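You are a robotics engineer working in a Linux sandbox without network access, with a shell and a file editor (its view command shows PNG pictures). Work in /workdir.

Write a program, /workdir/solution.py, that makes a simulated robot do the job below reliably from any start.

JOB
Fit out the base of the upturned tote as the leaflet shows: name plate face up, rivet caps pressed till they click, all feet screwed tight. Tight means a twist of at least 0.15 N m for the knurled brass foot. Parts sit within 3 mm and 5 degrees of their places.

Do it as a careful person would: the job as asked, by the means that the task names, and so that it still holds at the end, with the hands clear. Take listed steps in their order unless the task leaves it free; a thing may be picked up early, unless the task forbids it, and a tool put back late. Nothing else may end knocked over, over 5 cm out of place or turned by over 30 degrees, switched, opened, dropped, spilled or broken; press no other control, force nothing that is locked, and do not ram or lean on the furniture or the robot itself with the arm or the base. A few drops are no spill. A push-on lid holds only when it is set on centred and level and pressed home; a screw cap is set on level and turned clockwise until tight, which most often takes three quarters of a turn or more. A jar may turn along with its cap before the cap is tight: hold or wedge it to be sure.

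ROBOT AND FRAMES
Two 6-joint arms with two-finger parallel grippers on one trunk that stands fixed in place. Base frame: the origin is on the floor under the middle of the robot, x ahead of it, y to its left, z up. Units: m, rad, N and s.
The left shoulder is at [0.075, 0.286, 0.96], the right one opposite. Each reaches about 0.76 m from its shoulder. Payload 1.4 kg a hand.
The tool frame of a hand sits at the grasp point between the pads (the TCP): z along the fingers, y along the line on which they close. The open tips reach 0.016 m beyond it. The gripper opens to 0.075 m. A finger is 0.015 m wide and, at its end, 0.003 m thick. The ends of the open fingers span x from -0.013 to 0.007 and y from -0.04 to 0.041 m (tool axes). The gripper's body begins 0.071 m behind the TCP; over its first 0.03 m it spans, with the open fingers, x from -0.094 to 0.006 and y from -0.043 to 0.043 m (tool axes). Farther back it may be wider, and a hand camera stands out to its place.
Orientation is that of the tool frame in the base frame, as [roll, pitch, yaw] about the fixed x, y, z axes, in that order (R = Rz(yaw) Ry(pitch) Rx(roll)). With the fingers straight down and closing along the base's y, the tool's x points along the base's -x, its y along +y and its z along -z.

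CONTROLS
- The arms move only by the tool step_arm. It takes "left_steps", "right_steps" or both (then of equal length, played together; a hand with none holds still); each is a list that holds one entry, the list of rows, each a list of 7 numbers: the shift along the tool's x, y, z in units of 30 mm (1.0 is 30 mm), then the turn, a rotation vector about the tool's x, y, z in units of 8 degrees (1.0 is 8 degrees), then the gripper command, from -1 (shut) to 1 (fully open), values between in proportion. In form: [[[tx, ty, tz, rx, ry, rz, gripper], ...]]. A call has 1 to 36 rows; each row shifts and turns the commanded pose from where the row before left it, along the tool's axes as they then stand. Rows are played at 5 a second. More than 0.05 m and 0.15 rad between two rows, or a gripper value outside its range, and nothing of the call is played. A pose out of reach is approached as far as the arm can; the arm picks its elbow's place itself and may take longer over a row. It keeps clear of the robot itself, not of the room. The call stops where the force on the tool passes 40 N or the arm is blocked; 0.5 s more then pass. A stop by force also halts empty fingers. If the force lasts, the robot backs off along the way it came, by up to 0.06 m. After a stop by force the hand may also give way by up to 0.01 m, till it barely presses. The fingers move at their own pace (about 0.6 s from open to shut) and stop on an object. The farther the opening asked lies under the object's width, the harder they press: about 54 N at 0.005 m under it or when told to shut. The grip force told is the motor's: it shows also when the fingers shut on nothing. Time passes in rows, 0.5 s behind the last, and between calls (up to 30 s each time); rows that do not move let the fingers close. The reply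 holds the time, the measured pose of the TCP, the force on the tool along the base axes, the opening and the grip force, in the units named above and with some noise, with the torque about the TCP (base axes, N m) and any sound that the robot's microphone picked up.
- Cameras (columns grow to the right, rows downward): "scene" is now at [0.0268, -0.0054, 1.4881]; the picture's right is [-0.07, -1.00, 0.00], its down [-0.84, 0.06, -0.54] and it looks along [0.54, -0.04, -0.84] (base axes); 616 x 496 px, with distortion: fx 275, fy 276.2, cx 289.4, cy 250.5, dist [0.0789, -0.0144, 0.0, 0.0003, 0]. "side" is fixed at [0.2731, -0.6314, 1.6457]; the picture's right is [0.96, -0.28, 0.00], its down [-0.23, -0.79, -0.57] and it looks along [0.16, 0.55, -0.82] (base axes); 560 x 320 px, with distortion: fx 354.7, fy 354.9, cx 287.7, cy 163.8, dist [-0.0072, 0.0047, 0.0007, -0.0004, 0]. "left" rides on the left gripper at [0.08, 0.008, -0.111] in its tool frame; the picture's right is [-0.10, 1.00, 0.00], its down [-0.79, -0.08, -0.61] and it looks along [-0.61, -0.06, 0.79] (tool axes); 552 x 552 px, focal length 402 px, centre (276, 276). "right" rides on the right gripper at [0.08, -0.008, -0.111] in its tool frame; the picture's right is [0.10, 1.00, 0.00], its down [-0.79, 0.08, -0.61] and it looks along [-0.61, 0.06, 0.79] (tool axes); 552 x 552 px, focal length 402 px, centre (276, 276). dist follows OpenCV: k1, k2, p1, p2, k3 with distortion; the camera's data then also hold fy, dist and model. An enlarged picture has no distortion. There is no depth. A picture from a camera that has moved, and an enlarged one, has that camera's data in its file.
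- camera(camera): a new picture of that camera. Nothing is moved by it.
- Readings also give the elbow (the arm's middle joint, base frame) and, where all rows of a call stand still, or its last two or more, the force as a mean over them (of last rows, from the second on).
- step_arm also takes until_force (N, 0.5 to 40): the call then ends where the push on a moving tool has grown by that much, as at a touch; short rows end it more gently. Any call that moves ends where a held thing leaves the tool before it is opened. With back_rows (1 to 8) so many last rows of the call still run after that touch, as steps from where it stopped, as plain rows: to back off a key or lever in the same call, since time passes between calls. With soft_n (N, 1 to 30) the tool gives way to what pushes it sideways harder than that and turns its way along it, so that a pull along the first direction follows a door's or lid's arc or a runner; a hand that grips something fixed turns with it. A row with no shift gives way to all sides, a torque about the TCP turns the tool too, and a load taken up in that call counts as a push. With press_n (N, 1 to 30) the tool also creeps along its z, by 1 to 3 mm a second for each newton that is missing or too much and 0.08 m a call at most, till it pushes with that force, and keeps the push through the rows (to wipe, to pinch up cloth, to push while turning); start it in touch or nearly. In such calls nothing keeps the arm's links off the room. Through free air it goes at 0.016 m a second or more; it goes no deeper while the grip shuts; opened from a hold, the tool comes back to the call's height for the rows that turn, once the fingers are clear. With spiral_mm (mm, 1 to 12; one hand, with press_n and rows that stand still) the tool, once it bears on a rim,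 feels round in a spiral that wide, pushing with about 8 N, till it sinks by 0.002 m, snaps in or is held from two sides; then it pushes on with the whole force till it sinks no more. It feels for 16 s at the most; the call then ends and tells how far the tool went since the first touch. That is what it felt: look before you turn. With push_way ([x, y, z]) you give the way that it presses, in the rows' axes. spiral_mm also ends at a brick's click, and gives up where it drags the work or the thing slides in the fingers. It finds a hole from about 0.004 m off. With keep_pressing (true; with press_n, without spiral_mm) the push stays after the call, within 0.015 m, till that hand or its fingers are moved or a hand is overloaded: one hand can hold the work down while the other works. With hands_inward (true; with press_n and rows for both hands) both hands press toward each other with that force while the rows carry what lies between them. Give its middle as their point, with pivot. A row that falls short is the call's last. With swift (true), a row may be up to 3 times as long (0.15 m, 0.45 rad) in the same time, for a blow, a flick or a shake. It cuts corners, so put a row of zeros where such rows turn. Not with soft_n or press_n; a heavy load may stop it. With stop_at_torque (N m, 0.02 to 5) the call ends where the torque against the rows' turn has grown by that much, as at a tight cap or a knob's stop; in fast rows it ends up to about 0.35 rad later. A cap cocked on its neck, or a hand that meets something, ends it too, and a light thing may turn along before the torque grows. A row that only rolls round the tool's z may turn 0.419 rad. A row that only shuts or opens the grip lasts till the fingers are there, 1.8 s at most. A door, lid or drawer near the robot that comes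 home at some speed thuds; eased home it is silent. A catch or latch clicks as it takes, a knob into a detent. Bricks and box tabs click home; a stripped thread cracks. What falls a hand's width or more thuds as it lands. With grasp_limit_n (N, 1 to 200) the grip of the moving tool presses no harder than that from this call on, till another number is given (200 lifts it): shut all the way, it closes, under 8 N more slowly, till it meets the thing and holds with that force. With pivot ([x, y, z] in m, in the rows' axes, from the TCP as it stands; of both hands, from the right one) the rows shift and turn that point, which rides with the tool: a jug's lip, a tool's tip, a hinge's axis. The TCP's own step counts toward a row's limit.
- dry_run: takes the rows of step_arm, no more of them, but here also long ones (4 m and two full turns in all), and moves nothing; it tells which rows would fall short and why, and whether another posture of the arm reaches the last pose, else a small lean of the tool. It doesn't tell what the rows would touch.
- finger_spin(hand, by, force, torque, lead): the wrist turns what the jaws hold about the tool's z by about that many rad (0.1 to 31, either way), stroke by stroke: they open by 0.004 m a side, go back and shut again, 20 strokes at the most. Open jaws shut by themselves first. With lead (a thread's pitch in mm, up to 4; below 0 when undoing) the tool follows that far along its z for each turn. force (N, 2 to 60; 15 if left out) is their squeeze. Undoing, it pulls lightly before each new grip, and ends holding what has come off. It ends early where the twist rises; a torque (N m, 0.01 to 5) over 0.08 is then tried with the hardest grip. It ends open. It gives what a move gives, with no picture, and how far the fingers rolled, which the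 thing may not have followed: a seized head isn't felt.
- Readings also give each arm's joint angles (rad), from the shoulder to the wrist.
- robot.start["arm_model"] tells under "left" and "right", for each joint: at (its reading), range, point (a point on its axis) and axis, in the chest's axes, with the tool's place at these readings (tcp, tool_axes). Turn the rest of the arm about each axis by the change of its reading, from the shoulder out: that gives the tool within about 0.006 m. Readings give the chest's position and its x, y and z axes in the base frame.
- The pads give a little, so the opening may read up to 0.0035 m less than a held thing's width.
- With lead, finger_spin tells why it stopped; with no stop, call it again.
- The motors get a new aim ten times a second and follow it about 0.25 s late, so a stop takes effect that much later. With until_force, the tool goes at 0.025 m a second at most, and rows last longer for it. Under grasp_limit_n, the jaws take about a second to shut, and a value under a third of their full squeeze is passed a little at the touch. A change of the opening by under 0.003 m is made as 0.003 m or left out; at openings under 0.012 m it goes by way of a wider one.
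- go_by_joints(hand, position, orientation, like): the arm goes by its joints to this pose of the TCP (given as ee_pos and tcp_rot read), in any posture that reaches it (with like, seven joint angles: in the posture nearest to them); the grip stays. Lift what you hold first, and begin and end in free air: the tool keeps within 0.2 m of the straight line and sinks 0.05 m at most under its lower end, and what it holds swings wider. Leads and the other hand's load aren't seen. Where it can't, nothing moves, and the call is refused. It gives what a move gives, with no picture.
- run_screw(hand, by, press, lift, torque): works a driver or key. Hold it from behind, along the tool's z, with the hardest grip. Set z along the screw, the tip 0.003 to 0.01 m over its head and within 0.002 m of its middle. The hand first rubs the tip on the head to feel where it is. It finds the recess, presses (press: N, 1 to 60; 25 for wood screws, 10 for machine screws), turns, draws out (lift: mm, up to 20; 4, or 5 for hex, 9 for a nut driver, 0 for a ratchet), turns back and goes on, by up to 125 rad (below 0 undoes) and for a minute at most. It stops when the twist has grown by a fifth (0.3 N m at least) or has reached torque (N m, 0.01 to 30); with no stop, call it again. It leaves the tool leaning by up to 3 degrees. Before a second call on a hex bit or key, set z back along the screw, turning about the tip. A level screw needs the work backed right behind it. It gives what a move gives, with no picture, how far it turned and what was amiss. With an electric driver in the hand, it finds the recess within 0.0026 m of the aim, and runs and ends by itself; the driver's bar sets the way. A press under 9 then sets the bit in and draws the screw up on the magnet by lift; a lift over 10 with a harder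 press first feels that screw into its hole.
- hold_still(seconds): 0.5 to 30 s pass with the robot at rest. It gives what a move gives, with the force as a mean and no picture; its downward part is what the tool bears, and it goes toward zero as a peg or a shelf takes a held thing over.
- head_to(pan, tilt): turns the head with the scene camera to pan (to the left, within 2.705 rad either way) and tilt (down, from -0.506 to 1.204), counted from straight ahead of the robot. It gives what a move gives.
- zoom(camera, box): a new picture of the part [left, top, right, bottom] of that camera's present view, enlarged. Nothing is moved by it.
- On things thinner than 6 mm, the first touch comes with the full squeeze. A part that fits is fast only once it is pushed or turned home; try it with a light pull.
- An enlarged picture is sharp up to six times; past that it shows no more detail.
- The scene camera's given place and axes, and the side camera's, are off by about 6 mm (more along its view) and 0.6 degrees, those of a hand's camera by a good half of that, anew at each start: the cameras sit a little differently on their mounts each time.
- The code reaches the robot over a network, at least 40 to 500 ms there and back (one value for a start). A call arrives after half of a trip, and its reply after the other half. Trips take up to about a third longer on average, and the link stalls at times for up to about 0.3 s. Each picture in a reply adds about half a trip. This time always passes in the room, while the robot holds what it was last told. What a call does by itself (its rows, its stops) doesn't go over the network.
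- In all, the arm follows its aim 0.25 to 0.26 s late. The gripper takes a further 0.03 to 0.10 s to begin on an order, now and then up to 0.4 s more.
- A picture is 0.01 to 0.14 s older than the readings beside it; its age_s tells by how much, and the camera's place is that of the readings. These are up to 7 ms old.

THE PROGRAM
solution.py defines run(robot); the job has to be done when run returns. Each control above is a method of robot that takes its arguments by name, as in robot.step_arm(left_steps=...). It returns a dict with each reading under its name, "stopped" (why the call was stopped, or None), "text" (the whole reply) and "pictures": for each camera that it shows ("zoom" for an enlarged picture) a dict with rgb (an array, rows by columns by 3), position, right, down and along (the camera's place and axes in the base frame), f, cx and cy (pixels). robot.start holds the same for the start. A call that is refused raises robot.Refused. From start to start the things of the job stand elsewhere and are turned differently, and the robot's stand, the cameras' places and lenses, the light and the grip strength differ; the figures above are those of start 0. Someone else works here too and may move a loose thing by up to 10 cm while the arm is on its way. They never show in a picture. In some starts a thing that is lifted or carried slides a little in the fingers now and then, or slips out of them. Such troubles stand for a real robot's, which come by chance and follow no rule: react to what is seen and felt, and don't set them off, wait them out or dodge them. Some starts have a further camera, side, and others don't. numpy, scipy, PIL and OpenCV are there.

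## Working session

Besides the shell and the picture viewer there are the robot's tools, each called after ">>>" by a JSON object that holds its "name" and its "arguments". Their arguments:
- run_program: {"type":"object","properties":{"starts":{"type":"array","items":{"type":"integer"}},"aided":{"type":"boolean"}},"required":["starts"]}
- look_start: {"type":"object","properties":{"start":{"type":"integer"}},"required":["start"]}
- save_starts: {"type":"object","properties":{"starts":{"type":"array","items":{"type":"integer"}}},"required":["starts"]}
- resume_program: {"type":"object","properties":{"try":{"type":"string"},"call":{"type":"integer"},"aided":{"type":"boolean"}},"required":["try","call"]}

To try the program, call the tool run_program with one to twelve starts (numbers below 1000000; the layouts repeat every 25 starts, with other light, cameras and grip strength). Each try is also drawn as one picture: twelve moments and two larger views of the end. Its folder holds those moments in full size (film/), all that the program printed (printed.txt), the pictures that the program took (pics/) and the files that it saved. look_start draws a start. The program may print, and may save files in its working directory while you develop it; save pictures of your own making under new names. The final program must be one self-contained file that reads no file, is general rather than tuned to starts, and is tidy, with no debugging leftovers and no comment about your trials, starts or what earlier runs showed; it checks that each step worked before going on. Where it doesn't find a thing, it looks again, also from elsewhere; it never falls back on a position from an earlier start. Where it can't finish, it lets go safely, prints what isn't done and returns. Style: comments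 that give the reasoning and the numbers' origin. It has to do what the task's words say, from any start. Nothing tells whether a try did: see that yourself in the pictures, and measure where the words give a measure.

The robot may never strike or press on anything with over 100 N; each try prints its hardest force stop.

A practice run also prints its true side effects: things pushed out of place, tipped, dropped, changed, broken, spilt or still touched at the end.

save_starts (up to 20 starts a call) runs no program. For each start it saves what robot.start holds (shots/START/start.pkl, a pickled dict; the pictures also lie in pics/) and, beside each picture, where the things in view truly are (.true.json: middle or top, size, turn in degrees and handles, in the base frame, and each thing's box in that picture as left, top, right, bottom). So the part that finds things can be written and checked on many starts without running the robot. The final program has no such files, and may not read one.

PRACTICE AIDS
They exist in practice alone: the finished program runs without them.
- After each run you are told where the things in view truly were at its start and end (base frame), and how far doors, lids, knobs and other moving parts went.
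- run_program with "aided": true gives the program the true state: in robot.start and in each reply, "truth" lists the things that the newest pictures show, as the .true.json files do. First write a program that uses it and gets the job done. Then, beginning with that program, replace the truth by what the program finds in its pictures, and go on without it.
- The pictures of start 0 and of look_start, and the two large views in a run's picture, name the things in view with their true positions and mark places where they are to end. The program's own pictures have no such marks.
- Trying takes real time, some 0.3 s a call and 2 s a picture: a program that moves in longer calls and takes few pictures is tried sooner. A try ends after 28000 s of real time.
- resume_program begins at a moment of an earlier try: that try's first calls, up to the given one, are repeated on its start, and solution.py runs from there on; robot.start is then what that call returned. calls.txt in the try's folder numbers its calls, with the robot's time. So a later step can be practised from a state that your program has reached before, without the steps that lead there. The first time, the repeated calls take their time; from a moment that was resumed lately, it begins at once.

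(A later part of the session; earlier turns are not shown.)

```bash
cd /workdir && cat src/a_geom.py src/b_dims.py && cat dev/common.py dev/t16.py dev/t18.py
```

```text
import functools
import itertools

import cv2
import numpy as np
from scipy.optimize import least_squares
from scipy.spatial.transform import Rotation

HANDS = ("left", "right")
UP = np.array([0.0, 0.0, 1.0])
rad = np.radians


def vec(*values):
    return np.array(values, float)


def norm(v):
    return float(np.linalg.norm(v))


def unit(v):
    return np.asarray(v, float) / np.linalg.norm(v)


def rot(rotvec):
    return cv2.Rodrigues(np.asarray(rotvec, float))[0]


def rot_z(angle):
    return rot([0.0, 0.0, angle])


def rotvec(R):
    return Rotation.from_matrix(R).as_rotvec()


def frame(R=None, p=(0.0, 0.0, 0.0)):
    T = np.eye(4)
    if R is not None:
        T[:3, :3] = R
    T[:3, 3] = p
    return T


def flat(x, y, z, yaw):
    """A level frame."""
    return frame(rot_z(yaw), (x, y, z))


def inv(T):
    return frame(T[:3, :3].T, -T[:3, :3].T @ T[:3, 3])


def apply(T, points):
    return np.asarray(points, float) @ T[:3, :3].T + T[:3, 3]


def nudge(x):
    """The small motion of a 6-vector: shift, then rotation vector."""
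    return frame(rot(x[3:6]), x[:3])


def unnudge(T):
    return np.r_[T[:3, 3], rotvec(T[:3, :3])]


def shifted(T, by):
    return frame(T[:3, :3], T[:3, 3] + by)


def heading(T):
    return float(np.arctan2(T[1, 0], T[0, 0]))


def wrap(angle, period=2 * np.pi):
    return (angle + period / 2) % period - period / 2


# ---------------------------------------------------------------------------------------------------------------
# Sizes of the bench, the kit and the hand (m), measured in enlarged pictures. Where things stand is always looked up.
# ---------------------------------------------------------------------------------------------------------------
TABLE_Z = 0.740
BOARD_Z = 0.749
REST_Z = 0.757                      # top of the slats on which the plate and the runners wait
TOTE_Z = 0.8745                     # leather face of the tote; the tote's frame lies in its middle, x along its length
BOARD_HALF = vec(0.370, 0.150)
MAT_HALF = vec(0.368, 0.1458)       # the blue mat on the board
TOTE_HALF = vec(0.120, 0.060)
PLINTH_HALF = vec(0.135, 0.078)     # the wooden plate under the tote
STITCH_HALF = vec(0.1142, 0.0545)   # the white seam round the leather face
STUDS = [vec(x, y, 0.0) for x in (0.086, -0.086) for y in (0.037, -0.037)]
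POSTS = [vec(x, 0.0, 0.0) for x in (0.031, -0.031)]
# In the board's frame (x along it to the robot's right): the four slats, and the room behind it that the leaflet takes.
FIXTURES = ([(0.245 + x, 0.075, (0.005, 0.025), REST_Z) for x in (-0.02, 0.02)]
            + [(-0.255 + x, 0.045, (0.005, 0.068), REST_Z) for x in (-0.059, 0.059)] + [(0, 0.45, (0.6, 0.2), 1.03)])

JAW_OPEN = 0.075
TIP_Z = 0.016                       # the fingers end this far beyond the TCP
TIP_CORNER = vec(0.007, 0.0016, 0.0135)  # corner of a fingertip nearest to the camera; y counts from the pad's face
DOWN = np.diag([-1.0, 1.0, -1.0])   # fingers down, camera on the robot's side
import pickle, time
np.set_printoptions(precision=4,suppress=True,linewidth=200)
class Spy:
    """keeps the truth and the pictures"""
    def __init__(s,robot): s.r=robot; s.start=robot.start; s.Refused=robot.Refused; s.things=list(robot.start.get('truth') or []); s.n=0; s.pic=None
    def __getattr__(s,name):
        def f(**k):
            r=getattr(s.r,name)(**k); s.n+=1
            if r.get('truth'): s.things=r['truth']
            if r.get('pictures'): s.pic=list(r['pictures'].values())[0]
            return r
        return f
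def draw(kind,view,T,img=None,col=(0,255,0),k=1):
    img=cv2.resize(view.rgb[...,::-1],None,fx=k,fy=k,interpolation=cv2.INTER_CUBIC) if img is None else img
    C=inv(view.T)@T
    for u,v in np.clip((view.pixels(apply(C,outline(kind,view,C)[0]))+0.5)*k-0.5,-1e4,1e4): cv2.circle(img,(int(u*16),int(v*16)),10,col,-1,cv2.LINE_AA,4)
    return img
class Dev(Job):
    verbose=False
    def __init__(s,robot):
        super().__init__(Spy(robot)); s.log=[]; s.off=s.all=None
    def look(s,camera,box=None):
        view=super().look(camera,box); arm=s.arms.get(camera); s.view=view
        s.log.append(dict(n=s.robot.n,cam=camera,box=box,pic=s.robot.pic,T=view.T,truth=s.robot.things,tote=s.bench.tote and s.bench.tote.T,H=s.H if s.held else None,
                          M=inv(arm.camera_in_tool) if arm else None,read=arm and arm.read,q=arm and arm.q,way=arm and arm.way,cast=s.casts.get(camera),width=arm.width if arm else None))
        return view
    def note(s,*w):
        if w[0] in ('tote','held','view','bench','sink') and not s.verbose: return
        if w[0]=='dab': w=w+(s.tr(s.held.kind.name,(s.view.T@inv(s.view.stance[0].camera_in_tool))[:3,3]) or [0]*4)[1:4] if isinstance(s.tr(s.held.kind.name),tuple) else w
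        print(s.robot.n,*[(x*1000).round(1).tolist() if isinstance(x,np.ndarray) else x for x in w])
    def find(s,name,near=None,things=None):
        L=[t for t in (things or s.robot.things) if name in t['name']]
        if near is not None: L.sort(key=lambda t:norm(np.array(t['centre'])[:2]-near[:2]))
        return L[0] if L else None
    def tr(s,name,near=None):
        t=s.find(name,near); b=s.find('bag')
        if not t or not b: return None
        return name,(apply(inv(flat(*b['centre'][:2],TOTE_Z,rad(b['yaw']))),t['centre'])*1000).round(1).tolist(),round(t['yaw']-b['yaw'],1),t['tilt'],'bag',b['centre'],b['yaw'],b['tilt']
    def say(s,arm,tag=''):
        ex=[l for l in s.reply['text'].split('\n') if not any(l.startswith(x) for x in('time','left_','right_','chest','head','left joints','right joints','stops so'))]
        T=arm.tool
        print(s.robot.n,tag,s.reply['time'],T[:3,3],'z',T[:3,2].round(3),'yaw',round(np.degrees(np.arctan2(-T[0,1],T[1,1])),1),'F',arm.force,'T',arm.torque,'w',arm.width,arm.squeeze,ex)
    def shot(s,tag):
        v=s.view; img=None
        for k,at in s.bench.landmarks()+s.bench.fitted: img=draw(k,v,s.bench.tote.T@at,img,(255,0,0),k=2)
        if s.held: img=draw(s.held.kind,v,v.T@inv(v.stance[0].camera_in_tool)@s.H,img,k=2)
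        cv2.imwrite(f'{s.robot.n:04d}_{tag}.jpg',img)
    def from_truth(s,things):
        b=s.bench; g=lambda n:[t for t in things if n in t['name']]
        t=g('plate')[0]; P=s.off@flat(*t['centre'][:2],REST_Z,rad(t['yaw']))
        b.loose=[Thing(PLATE,P,.004,.001,.005,.02)]+[Thing(RUNNER,s.off@flat(*t['centre'][:2],REST_Z,rad(t['yaw'])),.004,.001,.005,.02) for t in g('runner')]
        for k in (FOOT,CAP):
            for t in g(k.name):
                T=flat(*t['centre'][:2],BOARD_Z if t['centre'][2]>0.751 else TABLE_Z,0)
                if t['tilt']>170: T=T@frame(rot([np.pi,0,0]),(0,0,k.height))
                elif t['tilt']>10:
                    d=np.sign(t['centre'][0]-b.board[0,3]); T=frame(rot([0,d*rad(t['tilt']),0]),t['centre'])@frame(p=(0,0,-k.height/2))
                b.loose.append(Thing(k,s.off@T,.004,.001,0.005 if t['tilt'] in (0,180) else 0.1,0))
    def startup(s,hands):
        s.all={(t['name'],tuple(t['centre'])):t for t in s.robot.things}
        s.find_bench()
        for h in hands:
            a=s.arms[h]; s.calibrate(a)
            print(h,'misfit',np.round(max(s.calibration.misfits),1))
        for l in s.log: s.all.update({(t['name'],tuple(t['centre'])):t for t in l['truth']})
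        s.all=list(s.all.values())
        if s.all:
            t=s.find('bag',None,s.all); T=s.bench.tote.T; T0=flat(*t['centre'][:2],TOTE_Z,heading(T)+wrap(rad(t['yaw'])-heading(T),np.pi))
            s.off=T@inv(T0); s.from_truth(s.all); print(s.robot.n,'off',T[:3,3]-T0[:3,3],heading(s.off))
        s.keep(); pickle.dump(s.calibration,open('cal.pkl','wb')) if 0 else 0
    def keep(s,name='state'):
        d=dict(err={h:a.error for h,a in s.arms.items()},mount={h:a.mount for h,a in s.arms.items()},jaw={h:a.jaw for h,a in s.arms.items()},scene=s.calibration.scene,places=s.calibration.places,off=s.off,all=s.all,
               board=s.bench.board,tote=(s.bench.tote.T,s.bench.tote.covariance),casts=s.casts,loose=[(p.kind.name,p.T,p.covariance) for p in s.bench.loose],fitted=[(k.name,T) for k,T in s.bench.fitted],
               held=s.held and (s.held.kind.name,s.held.T,s.held.covariance),H=s.H)
        pickle.dump(d,open(name+'.pkl','wb')); print('kept',name,'at call',s.robot.n)
    def save(s): pickle.dump(s.log,open('log.pkl','wb')); pickle.dump({k:v for k,v in s.robot.start.items()},open('start.pkl','wb'))
    def restore(s,path):
        d=pickle.load(open(f'/workdir/runs/{path}.pkl','rb')); c=s.calibration; b=s.bench; K={k.name:k for k in (FOOT,CAP,PLATE,RUNNER)}
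        def thing(n,T,cov): t=Thing(K.get(n),T); t.covariance=cov; return t
        for h,a in s.arms.items(): a.error=d['err'][h]; a.mount=d['mount'][h]; a.jaw=d['jaw'][h]
        c.scene=d['scene']; c.places=d['places']; s.off=d['off']; s.all=d['all']
        b.board=d['board']; b.tote=thing(None,*d['tote']); s.casts=d['casts']; b.loose=[thing(*p) for p in d['loose']]; b.fitted=[(K[n],T) for n,T in d['fitted']]
        s.held=d['held'] and thing(*d['held']); s.H=d['H']
    def finish(s,kind,seat):
        s.shot('set_'+kind.name); super().finish(kind,seat); s.shot('done_'+kind.name)
        print(s.robot.n,'DONE',s.tr(kind.name,(inv(s.off)@s.bench.tote.T@seat)[:3,3]) if s.off is not None else kind.name,'t',s.reply['time'],'cpu',round(time.process_time()))
    def call(s,control,**k):
        r=super().call(control,**k)
        if 'heard' in r['text'].lower(): print(s.robot.n,'HEARD',r['text'].lower().split('heard')[1][:60].split('\n')[0])
        if r['stopped'] and 'stop_at_torque' not in k: print(s.robot.n,'STOPPED',r['stopped'])
        return r
    def steps(s):
        for kind,seats in STEPS.items():
            for i,seat in enumerate(s.hardest_first(seats)):
                if any(k is kind and norm((at-seat)[:2,3])<0.005 for k,at in s.bench.fitted): continue
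                if not s.fit(kind,seat): print('GAVE UP'); return
                s.keep(f'{kind.name}{i}')
        for a in s.arms.values(): s.park(a)
import os
START=int(os.getcwd().split('start')[-1].split('_')[0]) if 'start' in os.getcwd() else -1
def run(robot):
    s=Dev(robot)
    try:
        s.startup(['left','right']); b=s.bench
        b.loose=[]; s.search(); s.keep('found'); s.steps()
    finally: s.save()
def run(robot):
    s=Dev(robot); a=s.arms['right' if START==7 else 'left']; s.working=a; out=[]; g=np.random.default_rng(1)
    cmd=[a.read.copy()]; play=s.play
    def rec(arm,path,jaws=None,**o):
        r=play(arm,path,jaws,**o)
        if arm is a: cmd[0]=nudge(unnudge(cmd[0]@inv(path[0])@path[-1])); out.append((tag[0],len(path)-1,cmd[0].copy(),a.read.copy(),a.q.copy(),a.force.copy()))
        return r
    s.play=rec; tag=['go']
    y=-0.08 if START==7 else 0.08
    for P in (frame(attitude(0.5,0.0),(0.42,y,0.93)),frame(attitude(0.0,0.5),(0.50,y,0.93))):
        tag[0]='go'; s.travel(a,a.solve(P))
        def step(d,n): s.play(a,[shifted(cmd[0],d*i/n) for i in range(n+1)])
        for ax in (2,0):
            tag[0]=f'ramp{ax}'
            for w in [1]*5+[-1]*10+[1]*5: step(np.eye(3)[ax]*0.001*w,1)
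        for n in (1,4):
            tag[0]=f'rand{n}'; p=np.zeros(3)
            for i in range(25):
                t=g.normal(size=3)*0.002; step(t-p,n); p=t
    pickle.dump((out,{k:v for k,v in robot.start.items()}),open('fr.pkl','wb'))
```

```bash
cd /workdir && cat src/e_rig.py src/f_move.py src/i_hands.py
```

```text
# ---------------------------------------------------------------------------------------------------------------
# The robot's controls
# ---------------------------------------------------------------------------------------------------------------
class Rig:
    """Thin layer over the robot: keeps the arms' readings, turns poses into rows, and gives calibrated views."""

    def __init__(self, robot):
        self.robot = robot
        pictures = {hand: robot.start["pictures"].get(hand) or robot.camera(camera=hand)["pictures"][hand] for hand in HANDS}
        self.arms = {hand: Arm(robot.start, hand, View(pictures[hand])) for hand in HANDS}
        self.calibration = Calibration(self.arms)
        self.casts = {}                 # each camera's colour cast, once it has seen the mat
        self.reply = robot.start
        self.snapped = False            # set by the sound of a cap going home

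    def call(self, control, **arguments):
        self.reply = getattr(self.robot, control)(**arguments)
        sounds = "".join(self.reply["text"].lower().split("heard")[1:])
        self.snapped = self.snapped or "snap" in sounds or "click" in sounds
        for arm in self.arms.values():
            if arm.hand + "_ee_pos" in self.reply:
                arm.note(self.reply)
        return self.reply

    def play(self, arm, path, jaws=None, **options):
        """Steps the commanded pose as the path steps from its first pose. Returns why it stopped, or None."""
        rows = []
        for i in range(1, len(path)):
            step = unnudge(inv(path[i - 1]) @ path[i])
            arm.jaw = arm.jaw if jaws is None else jaws[i - 1]
            rows.append([*map(float, step[:3] / 0.03), *map(float, step[3:] / rad(8)), 2 * float(arm.jaw) / JAW_OPEN - 1])
        for i in range(0, len(rows), 36):
            stopped = self.call("step_arm", **{arm.hand + "_steps": [rows[i:i + 36]]}, **options)["stopped"]
            if stopped:
                return stopped
        return None

    def look(self, camera, box=None):
        if box is None:
            view = View(self.robot.camera(camera=camera)["pictures"][camera])
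        else:
            view = View(self.robot.zoom(camera=camera, box=[int(b) for b in box])["pictures"]["zoom"])
        view.balance(self.casts.get(camera, (0, 0)))
        view.stance = None
        if camera in self.arms:
            arm = self.arms[camera]
            view.told = arm.read @ arm.mount    # the place given with the picture strays from the readings by some mm
            view.stance = stance_at(arm, arm.q, arm.way)
            view.hidden = finger_mask(view, inv(arm.camera_in_tool), arm.width)
        view.T = self.calibration.camera(view)
        return view


def line(A, B, step=0.03, turn=0.12):
    """Poses from A to B, both included, with the TCP on a straight line."""
    shift, spin = B[:3, 3] - A[:3, 3], rotvec(A[:3, :3].T @ B[:3, :3])
    n = max(1, int(np.ceil(max(norm(shift) / step, norm(spin) / turn) - 1e-9)))
    return [frame(A[:3, :3] @ rot(spin * i / n), A[:3, 3] + shift * i / n) for i in range(n + 1)]


# ---------------------------------------------------------------------------------------------------------------
# Free room, and moves through it
# ---------------------------------------------------------------------------------------------------------------
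class Trouble(Exception):
    """A step did not come out as it should."""


def attitude(yaw, lean=0.0, tilt=0.0):
    """A hand that points down with its camera behind it as seen along yaw. Lean turns it about the closing line, so
    that the fingers point ahead and the camera sinks; tilt lifts one finger against the other."""
    return rot_z(yaw) @ rot([tilt, 0, 0]) @ rot([0, -lean, 0]) @ DOWN


@functools.lru_cache(maxsize=None)
def hand_hull(width):
    """Balls (x, y, z, radius) on the outside of the hand, in the tool's frame."""
    balls = []
    for side in (-1, 1):
        for z in np.arange(TIP_Z, -0.05, -0.007):
            back = np.interp(z, (-0.047, -0.030, TIP_Z), (-0.085, -0.045, -0.006))
            thick = np.interp(z, (-0.040, TIP_Z), (0.035, 0.003))
            across = np.linspace(0, thick, 2 + int(thick / 0.015))
            balls += [(x, side * (width / 2 + y), z, 0) for x in (back, 0.007) for y in across]
            balls += [(x, side * (width / 2 + y), z, 0) for x in np.arange(-0.001, back, -0.014) for y in (0, thick)]
        rail = max(0.050, width / 2 + 0.035)
        balls += [(x, side * y, z, 0) for x, z in ((-0.094, -0.055), (-0.094, -0.085), (0.006, -0.055), (0.006, -0.085))
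                  for y in np.linspace(0.006, rail, 5)]
        balls += [(x, side * rail, z, 0) for x in np.linspace(-0.077, -0.011, 5) for z in (-0.055, -0.085)]
    balls += [(-0.044, 0, z, 0.034) for z in (-0.10, -0.13)]
    balls += [(0.083, 0, -0.113, 0.023), (0.05, 0, -0.113, 0.010), (0.02, 0, -0.113, 0.010)]     # camera and its rod
    return np.array(balls)


def arm_hull(arm, q, width, load=(), caution=0.0):
    """Balls round the hand, what it carries (balls in the tool's frame), the wrist and the forearm.

    The fingertips are placed by sight, so errors grow with the distance from them: the balls grow by caution times that.
    """
    tool, joints, _ = arm.chain(arm.true_angles(q))
    hand = np.vstack([hand_hull(round(width, 3)), *load])
    links = [joints[4], joints[5]] + [joints[3] + (joints[2] - joints[3]) * t for t in np.linspace(0, 1, 5)]
    from_tips = np.r_[np.minimum(TIP_Z - hand[:, 2], 0.12), [0.12] * len(links)]
    radii = np.r_[hand[:, 3], [0.048] * len(links)] + caution * from_tips
    return np.c_[np.vstack([apply(tool, hand[:, :3]), links]), radii]


def box(T, half, low, high):
    """An upright box round the level frame T, from the height low to high, as (frame's inverse, half sizes)."""
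    return inv(flat(T[0, 3], T[1, 3], (low + high) / 2, heading(T))), vec(half[0], half[1], (high - low) / 2)


def gap(balls, boxes):
    """The least distance between balls and boxes; below zero where they overlap."""
    frames, halves = np.array([b[0] for b in boxes]), np.array([b[1] for b in boxes])
    beyond = np.abs(balls[:, :3] @ frames[:, :3, :3].transpose(0, 2, 1) + frames[:, None, :3, 3]) - halves[:, None]
    distance = np.sqrt((np.maximum(beyond, 0) ** 2).sum(2)) + np.minimum(beyond.max(2), 0)
    return float((distance - balls[:, 3]).min())


# The robot's own deck, and side walls that keep the arms over the bench.
FENCE = [box(flat(-0.06, 0, 0, 0), (0.20, 0.45), 0.5, 0.91),
         box(flat(0.4, 0.76, 0, 0), (1.0, 0.2), 0.5, 1.6), box(flat(0.4, -0.92, 0, 0), (1.0, 0.2), 0.5, 1.6)]


def raised(arm, q, height):
    """Joint angles with the TCP straight over its place at q, the hand leaning outward as far as reach demands."""
    T = arm.true_pose(q)
    if T[2, 3] >= height:
        return q
    outward = np.cross(unit((T[:3, 3] - arm.base) * (1, 1, 0)), UP)
    for lean in rad(np.arange(0, 50, 6)):
        found = arm.solve(frame(rot(outward * lean) @ T[:3, :3], (T[0, 3], T[1, 3], height)), q)
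        if found is not None:
            return found
    return None


def joint_path(stations):
    """Even joint steps through the stations, small enough for one row each."""
    path = [stations[0]]
    for a, b in zip(stations, stations[1:]):
        d = np.abs(b - a)
        n = int(np.ceil(max((d @ (0.6, 0.6, 0.45, 0.25, 0.2, 0.05)) / 0.045, (d[[0, 4, 5]].sum() + abs(sum((b - a)[1:4]))) / 0.13)))
        path += [a + (b - a) * i / n for i in range(1, n + 1)]
    return path


def plan_route(arm, goal, boxes, width, load=()):
    """The lowest joint path to the goal that keeps 25 mm clear (near its ends: as clear as they are). Failing that, the
    one that comes closest to it, if it keeps 10 mm; or None."""
    ends = [(arm.true_pose(q)[:3, 3], gap(arm_hull(arm, q, width, load), boxes)) for q in (arm.q, goal)]
    best = (np.inf, None)
    for height in (0.0, 0.80, 0.84, 0.92, 0.95, 0.98, 1.01, 1.05):
        over = [raised(arm, q, height) for q in (arm.q, goal)]
        if over[0] is None or over[1] is None:
            continue
        halfway = [raised(arm, q, (end[2] + height) / 2) for q, (end, _) in zip((arm.q, goal), ends)]
        path, lack = joint_path([q for q in (arm.q, halfway[0], *over, halfway[1], goal) if q is not None]), 0.0
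        for q in path[1:-1]:
            tcp, room = arm.true_pose(q)[:3, 3], gap(arm_hull(arm, q, width, load), boxes)
            wanted = min([0.025] + [there - 0.003 + 0.1 * norm(tcp - end) for end, there in ends])
            lack = max(lack, wanted - room if room > min(0.010, wanted - 0.002) else np.inf)
            if lack >= best[0]:
                break
        best = min(best, (lack, path), key=lambda route: route[0])
        if lack == 0:
            break
    return best[1]


# ---------------------------------------------------------------------------------------------------------------
# Moving and looking with one arm at a time
# ---------------------------------------------------------------------------------------------------------------
# Drawn back beside the trunk, out of the other arm's way and out of the scene camera's view of the bench.
PARKED = vec(-0.6, -0.25, 1.93, 1.46, 1.57, -0.6)
FINGERTIPS = [vec(0, 0, TIP_Z)]
STILL = np.eye(4)


class Hands(Rig):
    def __init__(self, robot):
        super().__init__(robot)
        self.bench = Bench()
        self.working = self.arms["left"]
        self.aim = None                 # the arm and tool pose last reached for
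        self.held = None                # the part in the working hand, with its pose in the tool's frame when gripped
        self.H = None                   # its pose there when last seen
        self.last_eye = None            # the arm and camera pose from which the tote was last seen

    def obstacles(self, arm, without=None, tote=True):
        other = next(a for a in self.arms.values() if a is not arm)
        balls = arm_hull(other, PARKED, JAW_OPEN)[:-4]
        low, high = (balls[:, :3] - balls[:, 3:]).min(0), (balls[:, :3] + balls[:, 3:]).max(0)
        return self.bench.boxes(without, tote) + [box(frame(p=(low + high) / 2), (high - low) / 2, low[2], high[2])]

    def move(self, arm, path, **options):
        """Takes the tool through true poses, the first of which is where it is. Returns why it stopped, or None."""
        self.ease_off(arm)
        q, poses = arm.q, []
        for T in path:
            q = arm.solve(T, q, margin=-0.12)
            if q is None:
                raise Trouble("a pose is out of reach")
            poses += line(poses[-1], arm.chain(q)[0], 0.04, 0.13)[1:] if poses else [arm.chain(q)[0]]
        return self.play(arm, poses, **options)

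    def go(self, arm, path, **options):
        stopped = self.move(arm, path, **options)
        if stopped:
            raise Trouble(f"a move was stopped: {stopped}")

    def rise(self, arm, height=HOVER, step=0.01):
        self.go(arm, line(arm.tool, shifted(arm.tool, height * UP), step))

    def travel(self, arm, q):
        for other in self.arms.values():
            if other is not arm and q is not PARKED:
                self.park(other)
        self.working = arm
        load = [balls_round(self.held.kind, self.H)] if self.held else []
        path = plan_route(arm, q, self.obstacles(arm), arm.width, load)
        if path is None:
            raise Trouble("there is no free way")
        stopped = self.play(arm, [arm.chain(q)[0] for q in path])
        if stopped:
            raise Trouble(f"the way was cut short: {stopped}")

    def park(self, arm):
        if np.abs(arm.q - PARKED).max() > 0.2:
            self.travel(arm, PARKED)

    def reach_for(self, arm, P):
        self.aim = arm, P
        q = arm.solve(P, margin=0.02)
        if q is None:
            raise Trouble("a pose is out of reach")
        self.travel(arm, q)
        self.settle(arm, P, 0.002)

    def settle(self, arm, P, tolerance=0.0006, points=FINGERTIPS):
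        """Adds what is missing to the command until the points (tool's frame) lie as they do at P. Friction makes the
        joints overshoot in turn, so after the first round the orientation is left alone unless it matters."""
        for i in range(6):
            now = arm.tool
            miss = apply(P, points) - apply(now, points)
            askew = norm(rotvec(now[:3, :3].T @ P[:3, :3]))
            if np.linalg.norm(miss, axis=1).max() < tolerance and askew < 0.02:
                return
            whole = i == 0 or askew > 0.015 or np.ptp(miss, axis=0).max() > tolerance
            self.go(arm, line(now, P if whole else shifted(now, miss.mean(0)), 0.01))

    def jaws(self, arm, width, **options):
        self.play(arm, [STILL] * 3, [width] * 2, **options)

    def bear(self, arm, steps, point=(0, 0, 0), pull=(0, 0, 0), **options):
        """Plays steps (tool pose, downward force at a point of the tool). The soft joints would turn a plain push
        downward into a slide sideways, so each joint is told just what it will give under that force."""
        path = [arm.chain(arm.q if arm.command is None else arm.command)[0]]
        for P, force in steps:
            q = arm.solve(P, arm.q, margin=-0.12)
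            if q is None:
                raise Trouble("a pose is out of reach")
            arm.command = q + arm.give(q, apply(P, point), pull - force * UP)
            path += line(path[-1], arm.chain(arm.command)[0], 0.015, 0.1)[1:]
        stopped = self.play(arm, path, **options)
        if stopped:
            arm.command = None          # a stop sets the command back to where the arm is
        return stopped

    def ease_off(self, arm):
        if arm.command is not None:
            self.bear(arm, [(arm.tool, 0.0)])
            arm.command = None

    def look_at(self, arm, kind, T, margin):
        """A picture from the hand, enlarged round a part if that is small and wholly in view."""
        camera = arm.tool @ arm.camera_in_tool
        X = apply(inv(camera) @ T, (0, 0, kind.height / 2))
        focal, size = arm.lens
        uv, half = X[:2] / X[2] * focal + size / 2, max(size / 12, (kind.half[0] + margin) * focal / X[2])
        if not kind.round or np.abs(uv - size / 2).max() > size / 2 or half > size / 3:
            return self.look(arm.hand)
        uv = np.clip(uv, half, size - half)
        return self.look(arm.hand, [*(uv - half), *(uv + half)])

    @staticmethod
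    def gripping(arm, kind):
        return -0.0045 < arm.width - 2 * kind.half[1] < 0.004

    def see_held(self, arm, view=None):
        """Measures how the part lies in the hand. Each picture is weighed against how it was gripped, not against the
        pictures before, which all err alike. If it is not there, it has slid or swung round the pads."""
        part, kind = self.held, self.held.kind
        if not self.gripping(arm, kind):
            raise Trouble(f"the {kind.name} is not in the hand")
        view = view if view and not kind.round else self.look_at(arm, kind, arm.tool @ self.H, 0.010)
        tool = view.T @ inv(arm.camera_in_tool)
        T, covariance, share = fit_outline(kind, view, tool @ part.T, part.covariance, 0.002)
        if share < 0.8:
            loose = Thing(kind, part.T, 0.003, 0.003, 0.05, 0.05)
            pads = frame(p=(0, 0, TIP_Z - 0.002))
            fits = [fit_outline(kind, view, tool @ pads @ frame(rot([0, swing, 0])) @ inv(pads) @ self.H, loose.covariance, 0.006)
                    for swing in (0, 0.1, -0.1, 0.2, -0.2, 0.35, -0.35)]
            best = max(fits, key=lambda fit: fit[2])
            if best[2] > share + 0.1:
                T, covariance, share = best
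                part.T, part.covariance = inv(tool) @ T, covariance
                part.loosen(0.0005, 0.0005, 0.02, 0.02)
        if share < 0.5:
            raise Trouble(f"the {kind.name} cannot be made out in the hand")
        self.H = inv(tool) @ T
        self.note("held", round(share, 2), self.H[:3, 3], round(np.degrees(lean_in_hand(self.H)), 1))

    def see_tote(self, arm):
        """Measures the tote as the arm finds it from where it stands now: by its seam, then by each pin or fitted part.
        What was seen from close by before still counts; what is left of the arm's error grows with the way since."""
        view, tote = self.look(arm.hand), self.bench.tote
        way = 1.0 if not self.last_eye or self.last_eye[0] is not arm else norm(view.T[:3, 3] - self.last_eye[1][:3, 3])
        self.last_eye = arm, view.T
        if way > 0.05:
            tote = self.bench.tote = Thing(None, flat(*tote.T[:2, 3], TOTE_Z, heading(tote.T)), 0.002, 0.0008, 0.004, 0.012)
        else:
            tote.loosen(0.0004 + 0.015 * way, 0.0003 + 0.01 * way, 0.002, 0.002)
        bare = view.hidden.copy()
        if self.held:
            corners = view.project(apply(arm.tool @ self.H, self.held.kind.corners))
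            cv2.fillConvexPoly(view.hidden, cv2.convexHull(corners.round().astype(np.int32)), 1)
        seam = SEAM.fit(view, inv(view.T) @ tote.T)
        if seam:
            into_camera = adjoint(seam[0])
            information = into_camera.T @ seam[1] @ into_camera
            tote.covariance = np.linalg.inv(np.linalg.inv(tote.covariance) + information)
            tote.T = tote.T @ nudge(tote.covariance @ information @ unnudge(inv(tote.T) @ view.T @ seam[0]))
        marks = sorted(self.bench.landmarks(), key=lambda mark: norm((tote.T @ mark[1])[:3, 3] - view.T[:3, 3]))
        found = sum(tote.refine(view, 0.002 + 0.002 * (not seam and way > 0.05), 0.75, mark) for mark in marks)
        view.hidden = bare
        self.note('tote', seam and seam[2], int(found), np.sqrt(np.diag(tote.covariance)))
        if not seam and not found and way > 0.05:
            raise Trouble("the tote is not where it was")
        return view
```

```bash
cd /workdir && cat src/j_work.py
```

```text
# ---------------------------------------------------------------------------------------------------------------
# The handwork
# ---------------------------------------------------------------------------------------------------------------
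HOLD_N = 40
TWIST_N = 32                            # the pads slip on a foot's rim at about 0.011 m times this: over twice what is asked
TIGHT_NM = 0.2                          # a third more than is asked, on top of the joints' friction


def pin_tips(kind):
    return (POST if kind in (PLATE, CAP) else STUD).height


class Work(Survey):
    def spot(self, arm, part):
        """Looks at a loose part from the hand that hovers over it. If it is not there, it is forgotten."""
        kind = part.kind
        score, seen = self.bench.recognise(kind, self.look_at(arm, kind, part.T, 0.018), part.T @ frame(p=kind.height / 2 * UP))
        self.note("spot", kind.name, round(score, 2), seen.middle - part.middle, round(np.degrees(seen.tilt)))
        if score < 0.5:
            self.bench.loose.remove(part)
            raise Trouble(f"the {kind.name} is not where it was")
        part.T, part.covariance = seen.T, seen.covariance

    def pick(self, arm, part, grip):
        """Takes a part, unless it turns out to lie so that the grip has to be chosen anew."""
        kind, axis = part.kind, part.T[:3, 2]
        self.jaws(arm, opening(kind))
        self.reach_for(arm, shifted(grip(part.T), HOVER * UP))
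        self.spot(arm, part)
        if norm(part.T[:3, 2] - axis) > 0.15 or np.isinf(strain(arm, grip(part.T), opening(kind) - 0.003, self.obstacles(arm, part))):
            return
        for height in (HOVER / 2, 0.0):
            self.settle(arm, shifted(grip(part.T), height * UP), 0.001)
            part.loosen(0.0003, 0.0003)
            part.refine(self.look_at(arm, kind, part.T, 0.008), 0.002)
        self.settle(arm, grip(part.T), 0.0008)
        self.jaws(arm, 0.0, grasp_limit_n=HOLD_N)
        self.bench.loose.remove(part)
        self.H = squared(kind, inv(arm.tool) @ part.T)
        part.loosen(0.0004, 0.0003, 0.015, 0.0 if kind.round else 0.015)
        self.held, part.T = part, self.H
        self.rise(arm)
        self.see_held(arm)

    def release(self, arm):
        self.ease_off(arm)
        part, self.held = self.held, None
        part.T = arm.tool @ self.H
        self.jaws(arm, opening(part.kind))
        return part

    def put_down(self, arm, S):
        """Sets the held part down at S on the mat, and looks how it has come to lie."""
        kind = self.held.kind
        self.reach_for(arm, shifted(S @ inv(self.H), HOVER * UP))
        P, _ = on_floor(kind, shifted(S @ inv(self.H), -0.0005 * UP), BOARD_Z)
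        self.settle(arm, shifted(P, 0.003 * UP), 0.001)
        self.bear(arm, [(P, 0), (P, 1)], self.H[:3, 3])
        part = self.release(arm)
        self.bench.loose.append(part)
        self.rise(arm)
        self.spot(arm, part)

    def holes(self, arm, S):
        """Where the held part's holes are on the tote: sideways from their places at S, and over the leather."""
        holes = self.held.kind.holes or [np.zeros(3)]
        return apply(inv(self.bench.tote.T) @ arm.tool @ self.H, holes) - apply(S, holes) * (1, 1, 0)

    def pose_for(self, S, aims, height):
        """The tool's pose that puts the held part's holes at aims from their places at S, at that height."""
        turn = 0.0 if len(aims) == 1 else (aims[0] - aims[1]) @ S[:2, 1] / (2 * self.held.kind.holes[0][0])
        return self.bench.tote.T @ frame(rot_z(turn) @ S[:3, :3], (*(S[:2, 3] + aims.mean(0)), height)) @ inv(self.H)

    def set_on(self, arm, S):
        """Lets the held part down on its pins toward S, its pose on the tote.

        Friction scatters the hand by 0.7 mm, and the camera may misjudge the part by 2 mm along its line of sight, while
        a pin's tip finds a hole from 1.4 mm. So the part is dabbed down, each time at the likeliest place left. The arm
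        is so soft that a miss costs only a newton or two, and the height at which it stops tells of the camera's error.
        """
        kind = self.held.kind
        tips, drop = pin_tips(kind), min(pin_tips(kind) - S[2, 3], 0.008)
        points = apply(self.H, kind.holes or [np.zeros(3)])
        self.reach_for(arm, shifted(self.bench.tote.T @ S @ inv(self.H), HOVER * UP))
        view = self.see_tote(arm)
        self.see_held(arm, view)
        sight = self.bench.tote.T[:3, :3].T @ unit(apply(arm.tool, self.H[:3, 3]) - view.T[:3, 3])
        draw = np.random.default_rng(0).normal
        errors = draw(size=(600, 1, 1)) * 0.002 * sight
        places = errors[..., :2] + draw(size=(600, 1, 2)) * 0.0005
        places = places + draw(size=(600, len(points), 1)) * (0.0003 + 0.006 * np.abs(points[:, :1])) * S[:2, 1]

        def finds(misses):
            return 0.9 / (1 + (np.linalg.norm(misses, axis=-1) / 0.0014) ** 4)

        chance, overlap, drift, level = np.ones(len(places)), finds(places[:, None] - places).prod(2), 0.0, tips
        for dab in range(14):
            aims = places[np.argmax(overlap @ chance)] - drift
            for _ in range(2):
                self.settle(arm, self.pose_for(S, aims, level + 0.004), 0.0007, points)
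                self.see_held(arm, self.see_tote(arm))
                over = self.holes(arm, S)
                if np.linalg.norm(over[:, :2] - aims, axis=1).max() < 0.0012:
                    break
            self.note("aim", aims, "over", over)
            self.rise(arm, level - 0.0015 - over[:, 2].mean(), 0.002)
            landed = self.holes(arm, S)
            self.rise(arm, 0.0005 - drop, 0.002)
            self.see_held(arm, self.see_tote(arm))
            holes = self.holes(arm, S)
            self.note("dab", landed, holes)
            caught = holes[:, 2] < level - 0.55 * drop
            if caught.all():
                return self.sink(arm, S)
            found = finds(landed[:, :2] - places)
            chance *= np.where(caught, found, 1 - found).prod(1)
            drift += 0.5 * (landed[:, :2] - over[:, :2] - drift).mean(0)
            if dab == 0 and not caught.any():
                level = tips + np.clip(holes[:, 2].mean() - tips, -0.001, 0.002)
                chance *= np.exp(-0.5 * ((holes[:, 2].mean() - tips - errors[:, 0, 2]) / 0.0015) ** 2)
            self.rise(arm, drop + 0.006)
        raise Trouble(f"the {kind.name} does not go on")

    def sink(self, arm, S):
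        """Bears lightly on the part, which is on its pins, till it sinks no more."""
        for _ in range(4):
            holes = self.holes(arm, S)
            P = self.pose_for(S, holes[:, :2], max(holes[:, 2].mean() - 0.002, S[2, 3]))
            self.bear(arm, [(P, 4)] * 2, self.H[:3, 3])
            self.note("sink", self.holes(arm, S))
            if holes[:, 2].mean() - self.holes(arm, S)[:, 2].mean() < 0.0005:
                return

    def see_seated(self, arm, kind, at):
        """The pose on the tote of a part that should be on its pins near the pose at, or None if it is not. The pins
        fix its place, so that the slanting view tells its height."""
        view = self.see_tote(arm)
        part = Thing(kind, self.bench.tote.T @ at, 0.0005, 0.003, 0.03, 0.0 if kind.round else 0.005)
        found = part.refine(view, 0.004) or kind.round and part.refine(self.look_at(arm, kind, part.T, 0.008), 0.004)
        seen = inv(self.bench.tote.T) @ part.T
        self.note("seated", kind.name, found, seen[:3, 3], round(np.degrees(np.arccos(min(1, seen[2, 2]))), 1))
        on_pins = apply(seen, kind.holes or [np.zeros(3)])[:, 2].max() < (pin_tips(kind) + at[2, 3]) / 2 + 0.0005
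        return seen if found and on_pins and norm((seen - at)[:2, 3]) < 0.0025 else None

    def stance(self, pose, width, lean=0.0):
        """The arm and attitude that serve best for the tool's pose(attitude), leaning about as much as is asked."""
        boxes = {arm: self.obstacles(arm) for arm in self.arms.values()}
        _, best = cheapest([(lean_cost(other - lean) + 0.3 * (arm is not self.working), (arm, attitude(yaw, other)))
                            for yaw in YAWS for other in LEANS for arm in boxes],
                           lambda arm, R: strain(arm, pose(R), width, boxes[arm]))
        if best is None:
            raise Trouble("a place on the tote is out of reach")
        return best

    def press(self, at):
        """Bears with the shut fingertips on the cap at a pose on the tote, harder and harder till it is heard to snap.
        It takes up to 25 N, and the robot stops by itself at 40 N."""
        def pose(R):
            return shifted(slab_grip(CAP, R, 0.0, -CAP.height), (self.bench.tote.T @ at)[:3, 3])

        arm, R = self.stance(lambda R: shifted(pose(R), 0.001 * UP), 0.0)
        self.jaws(arm, opening(CAP))
        self.reach_for(arm, shifted(pose(R), HOVER * UP))
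        self.see_tote(arm)
        self.jaws(arm, 0.0)
        P = pose(R)
        self.settle(arm, shifted(P, 0.004 * UP))
        point = apply(inv(P) @ self.bench.tote.T @ at, CAP.height * UP)
        self.bear(arm, [(shifted(P, 0.002 * UP), 0), (P, 0), (P, 3)], point)
        for force in (12, 19, 26, 33):
            stopped = self.bear(arm, [(P, force - 3), (P, force), (P, force)], point)
            self.note("press", force, arm.force[2], (inv(P) @ arm.tool)[:3, 3], self.snapped, stopped)
            if stopped or self.snapped:
                break
        self.rise(arm)
        self.jaws(arm, opening(CAP))

    def swing(self, at, goal):
        """Lifts one end of the tote just off the board by the stud at a pose on it, and carries that stud to the point
        goal. The tote is too heavy to slide or to lift whole; an end takes about 15 N. The force is built up from what
        is missing to a point that runs a little ahead, at about the arm's own stiffness, so that nothing jumps."""
        def pose(R):
            return round_grip(STUD, self.bench.tote.T @ at, R)

        arm, R = self.stance(pose, opening(STUD), rad(20))      # leaning leaves the wrist room to give
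        self.jaws(arm, opening(STUD))
        self.reach_for(arm, shifted(pose(R), HOVER * UP))
        way = goal - (self.bench.tote.T @ at)[:3, 3]
        self.see_tote(arm)
        self.settle(arm, pose(R), 0.001)
        self.jaws(arm, 0.0, grasp_limit_n=50)
        if not self.gripping(arm, STUD):
            raise Trouble("the stud is not in the hand")
        start, point, pull = arm.tool, FINGERTIPS[0], 8 * UP
        for _ in range(35):
            gone = apply(arm.tool, point) - apply(start, point)
            left = (way - gone) * (1, 1, 0)
            self.note("swing", gone, pull / 1000, arm.force / 1000)
            if norm(left) < 0.003 or norm(pull[:2]) > 13 or pull[2] > 23:
                break
            step = left * min(1.0, 0.004 / norm(left)) * (gone[2] > 0.002 or pull[2] > 15)
            lag = step if norm(pull[:2]) == 0 else ahead - gone * (1, 1, 0)
            ahead = gone * (1, 1, 0) + step
            pull = pull + 250 * lag + 300 * (0.005 - gone[2]) * UP
            if self.bear(arm, [(shifted(start, ahead + 0.003 * UP), 0)], point, pull):
                break
        for share in (0.6, 0.3, 0.0):
            self.bear(arm, [(shifted(start, gone * (1, 1, 0)), 0)], point, share * pull[2] * UP)
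        self.ease_off(arm)
        self.jaws(arm, opening(STUD))
        self.rise(arm)

    def screw(self, at):
        """Turns the foot that sits at a pose on the tote clockwise, stroke by stroke, till it is down and tight."""
        bench = self.bench
        level = frame(p=(bench.tote.T @ at)[:3, 3])
        boxes = {arm: self.obstacles(arm, at) for arm in self.arms.values()}
        cost, lean, first, last, arm = min(((*stroke(arm, level, boxes[arm]), arm) for arm in boxes), key=lambda way: way[0])
        if np.isinf(cost):
            raise Trouble("the foot is out of reach")
        self.note("stroke", arm.hand, round(cost, 2), *np.degrees([lean, first, last]).round())
        yaws = np.linspace(first, last, round((first - last) / rad(10)) + 1)

        def poses(at):
            return [round_grip(FOOT, frame(p=(bench.tote.T @ at)[:3, 3]), attitude(yaw, lean)) for yaw in yaws]

        self.jaws(arm, opening(FOOT))
        self.reach_for(arm, shifted(poses(at)[0], HOVER * UP))
        seat, turned, stops = at, 0.0, 0
        while turned < 8 * 2 * np.pi:   # the thread takes a little over four turns
            at = self.see_seated(arm, FOOT, frame(p=(*seat[:2, 3], at[2, 3])))
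            if at is None:
                raise Trouble("the foot is not on its stud")
            if at[2, 3] < RUNNER.height + 0.0015 and (stops >= 2 or turned > 6.5 * 2 * np.pi):
                return self.rise(arm)
            path = poses(at)
            self.settle(arm, path[0], 0.0008)
            self.jaws(arm, 0.0, grasp_limit_n=TWIST_N)
            point, before = apply(inv(path[0]) @ bench.tote.T, at[:3, 3]), arm.tool
            self.bear(arm, [(path[0], 4)], point)
            stopped = self.bear(arm, [(P, 4) for P in path[1:]], point, stop_at_torque=TIGHT_NM)
            turn = -rotvec(arm.tool[:3, :3] @ before[:3, :3].T)[2]
            self.note("turn", round(turned / 2 / np.pi, 2), round(np.degrees(turn)), stopped, arm.torque, arm.force / 1000, arm.width, arm.squeeze)
            turned += max(turn, 0.3)
            stops = stops + 1 if stopped and (stops == 0 or turn < 0.6) else 0
            self.ease_off(arm)
            self.jaws(arm, opening(FOOT))
            self.go(arm, [arm.tool] + path[:max(1, round(turn / rad(10)))][::-1])
        raise Trouble("the foot does not come tight")

    def note(self, *words):
        pass
```

```bash
cd /workdir && cat src/k_job.py
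```

```text
# ---------------------------------------------------------------------------------------------------------------
# The job
# ---------------------------------------------------------------------------------------------------------------
ALL_FITTED = [(kind, seat) for kind, seats in STEPS.items() for seat in seats]
TOTE_SHIFT = 0.037                      # with its scatter, this keeps the tote within the 5 cm that it may be out of place


class Job(Work):
    def __init__(self, robot):
        super().__init__(robot)
        self.home = None                # where the tote stood at first
        self.roomy = False              # whether all that is left to do is known to be within reach

    def reach(self, p):
        return min(norm((p - arm.base)[:2]) for arm in self.arms.values())

    def hardest_first(self, seats):
        return sorted(seats, key=lambda seat: -self.reach((self.bench.tote.T @ seat)[:3, 3]))

    def plan(self, part, seat=None):
        seat = self.hardest_first(STEPS[part.kind])[-1] if seat is None else seat
        return Plan({arm: self.obstacles(arm, part) for arm in self.arms.values()}, self.bench, part, seat)

    def close_to_tote(self):
        return [part for part in self.bench.loose
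                if part.kind.round and (np.abs(apply(inv(self.bench.tote.T), part.middle)[:2]) < TOTE_HALF + 0.16).all()]

    def take_costs(self, part, totes):
        """The cost of the best grip on a part, for each of some lists of boxes that the tote may fill."""
        best, width = np.full(len(totes), np.inf), opening(part.kind)
        boxes = {arm: self.obstacles(arm, part, tote=False) for arm in self.arms.values()}
        for (own, grip), arm in itertools.product(sorted(grips(part.kind, part.T), key=lambda entry: entry[0]), boxes):
            cost = own + strain(arm, grip(part.T), width, boxes[arm]) if own < best.max() else np.inf
            if cost < best.max():
                q = arm.solve(grip(part.T))
                tight, roomy = (arm_hull(arm, q, width, caution=caution) for caution in (0.09, 0.2))
                best = np.array([old if old <= cost or gap(tight, tote) < 0 else min(old, cost + 0.4 * (gap(roomy, tote) < 0))
                                 for old, tote in zip(best, totes)])
        return best

    def place_for_tote(self):
        """Where the tote should stand for its studs and the parts round it to be within reach. A part can be taken
        in its turn, or be set aside before or after the tote is moved."""
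        bench = self.bench
        places = [bench.tote.T] + [shifted(self.home, TOTE_SHIFT * rot_z(way)[:, 0]) @ frame(rot_z(turn))
                                   for way in rad([90, 135, 180, 225, 270]) for turn in rad([0, -15, 15])]
        fixed = bench.fixtures() + [box_round(part.kind, part.T) for part in bench.loose if not part.kind.round]
        rim = np.array([(x, y, BOARD_Z - TOTE_Z) for x in np.linspace(-1, 1, 15) * PLINTH_HALF[0]
                        for y in np.linspace(-1, 1, 9) * PLINTH_HALF[1]])
        places = places[:1] + [T for T in places[1:] if bench.inside_board(T[:3, 3]) > 0.07
                               and gap(np.c_[apply(T, rim), np.full(len(rim), 0.012)], fixed) > 0]
        # Strokes get short from 0.55 m on, and there are none beyond 0.61 m.
        costs = np.array([sum((max(0.0, self.reach(p) - 0.55) / 0.025) ** 2 for p in apply(T, STUDS))
                          + (T is not places[0]) * (3 + 3 * abs(heading(inv(places[0]) @ T))) for T in places])
        totes = [bench.tote_boxes(T, fitted) for fitted in (bench.fitted, ALL_FITTED) for T in places]
        for part in self.close_to_tote():
            early, late = self.take_costs(part, totes).reshape(2, -1)
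            costs += np.minimum(2 * np.minimum(late, np.minimum(early, early[0]) + 0.4), 20)
        self.note("places", costs.round(1).tolist())
        return places[int(costs.argmin())]

    def set_aside(self, goal):
        """Moves the parts to free spots that would be harder to take once the tote stands at goal with all fitted."""
        bench = self.bench
        for part in self.close_to_tote():
            for _ in range(3):
                now, later = self.take_costs(part, [bench.tote_boxes(bench.tote.T, bench.fitted), bench.tote_boxes(goal, ALL_FITTED)])
                plan = self.plan(part)
                way = plan.taking(part.T, plan.resting)[1] if later > now + 0.4 else None
                self.note("aside", part.kind.name, part.T[:3, 3], round(now, 2), round(later, 2), bool(way))
                if way is None:
                    break
                self.pick(way[0], part, way[1])
                if self.held:
                    self.lay_off()
                    break

    def lay_off(self):
        _, S = self.plan(self.held).resting(self.working, self.H)
        if S is None:
            raise Trouble(f"there is no place to set the {self.held.kind.name} down")
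        self.put_down(self.working, S)

    def walk_tote(self, goal):
        """Brings each end of the tote to its place in turn. The other end stays or is dragged behind."""
        bench = self.bench
        ends = [vec(way * PLINTH_HALF[0], 0, 0) for way in (1, -1)]
        for _ in range(4):
            T = bench.tote.T
            misses = apply(goal, ends) - apply(T, ends)
            self.note("walk", misses)
            studs = [at for kind, at in bench.landmarks() if kind is STUD and norm(misses[int(at[0, 3] < 0)]) > 0.008]
            if not studs:
                return
            # The leading end, and there the leading stud: lifting by that one balances the pull, which would tip the tote.
            at = max(studs, key=lambda at: (T[:3, :3] @ (at[:3, 3] * (1, 3, 0)) + 3 * misses[int(at[0, 3] < 0)]) @ misses[int(at[0, 3] < 0)])
            lifted, resting = ends[::1 if at[0, 3] > 0 else -1]
            along = (apply(goal, lifted) - apply(T, resting)) * lifted[0]
            after = flat(*apply(goal, lifted), np.arctan2(along[1], along[0])) @ frame(p=-lifted)
            at = shifted(at, RUNNER.height * UP * any(kind is RUNNER for kind, _ in bench.fitted))
            self.swing(at, (after @ at)[:3, 3])
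            self.find_tote(self.overview())

    def make_room(self):
        self.home = self.bench.tote.T if self.home is None else self.home
        goal = self.place_for_tote()
        self.note("room", (goal - self.bench.tote.T)[:2, 3], round(np.degrees(heading(inv(self.bench.tote.T) @ goal))))
        self.bench.reserved = self.bench.tote_boxes(goal, [])
        self.set_aside(goal)
        if norm((goal - self.bench.tote.T)[:2, 3]) > 0.01:
            self.walk_tote(goal)
            self.set_aside(self.bench.tote.T)
        self.roomy = True

    def choose(self, kind, seat):
        """The arm, the loose part and the grip that serve a seat best."""
        plans = [self.plan(part, seat) for part in self.bench.loose if part.kind is kind]
        ways = [(*plan.taking(plan.part.T, plan.seating), plan.part) for plan in plans]
        if all(way[0] > Plan.DETOUR + 1 for way in ways):
            ways += [(*plan.taking(plan.part.T, plan.going_on), plan.part) for plan in plans]
        cost, way, part = min(ways, key=lambda way: way[0], default=(np.inf, None, None))
        if way is None:
            self.roomy = False
            raise Trouble(f"no {kind.name} is within reach")
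        self.note("choose", kind.name, part.T[:3, 3], way[0].hand, round(cost, 2), round(np.degrees(lean_in_hand(inv(way[1](part.T)) @ part.T))))
        return way[0], part, way[1]

    def bring(self, kind, seat):
        """Gets a part onto the pins of a seat."""
        for _ in range(8):
            self.pick(*self.choose(kind, seat))
            if not self.held:
                continue
            arm = self.working
            cost, (to_seat, S) = self.plan(self.held, seat).going_on(arm, self.H)
            self.note("going on", round(cost, 2), to_seat, round(np.degrees(lean_in_hand(self.H))))
            if S is None:
                raise Trouble(f"the {kind.name} cannot be brought on as it is held")
            if not to_seat:
                self.put_down(arm, S)
                continue
            self.snapped = False
            self.set_on(arm, S)
            self.release(arm)
            self.bench.fitted.append((kind, seat))
            self.bench.unfinished = True
            return self.rise(arm)
        raise Trouble(f"no {kind.name} gets to its seat")

    def finish(self, kind, seat):
        """Checks that a part is on the pins of its seat, and presses or screws it home."""
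        bench = self.bench
        for presses in range(4):
            at = self.see_seated(self.working, kind, seat)
            if at is None:
                raise Trouble(f"the {kind.name} is not on its pins")
            # A cap stands 2 mm proud before it snaps. One that has borne the full force twice may have done so unheard.
            if kind is not CAP or self.snapped or presses >= 2 and at[2, 3] < seat[2, 3] + 0.001:
                break
            self.press(shifted(seat, 0.0015 * UP))
        else:
            raise Trouble("the cap does not snap")
        if kind is FOOT:
            self.screw(bench.fitted[-1][1])
            bench.fitted[-1] = kind, frame(p=(*seat[:2, 3], RUNNER.height))
        bench.unfinished = False

    def get_clear(self):
        """Leaves the working hand empty and over the work."""
        arm = self.working
        self.ease_off(arm)
        if not self.held or not self.gripping(arm, self.held.kind):
            self.held = None
            self.jaws(arm, min(JAW_OPEN, arm.width + 2 * CLEAR * (arm.squeeze > 5)))
        if gap(arm_hull(arm, arm.q, arm.width), self.obstacles(arm)) < 0.015:
            self.rise(arm)
        if self.held:
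            self.lay_off()

    def check_seat(self, kind, seat):
        """Looks whether a part sits on the pins of a seat, as it may after a slip."""
        bench = self.bench
        if not bench.unfinished:
            bench.fitted.append((kind, seat))
            bench.unfinished = True
        arm, _ = self.go_to_view(self.merits(kind, bench.tote.T @ seat)[0])
        if arm is None or self.see_seated(arm, kind, seat) is None:
            bench.fitted.pop()
            bench.unfinished = False

    def fit(self, kind, seat):
        """Fits one part. After a trouble the hand is cleared and everything is looked at anew. Returns whether it is done."""
        bench = self.bench
        for attempt in range(8):
            try:
                if attempt:
                    self.get_clear()
                    self.find_tote(self.overview())
                    if bench.unfinished or kind in bench.missing():
                        self.check_seat(kind, seat)
                if bench.missing():
                    self.roomy = False
                    self.search()
                if not bench.unfinished:
                    if not self.roomy:
                        self.make_room()
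                    self.bring(kind, seat)
                self.finish(kind, seat)
                return True
            except (Trouble, self.robot.Refused) as trouble:
                print(f"Fitting a {kind.name}: {trouble}.")
                if self.aim:
                    self.aim[0].setbacks.append(self.aim[1])
                self.aim = None
        return False
```

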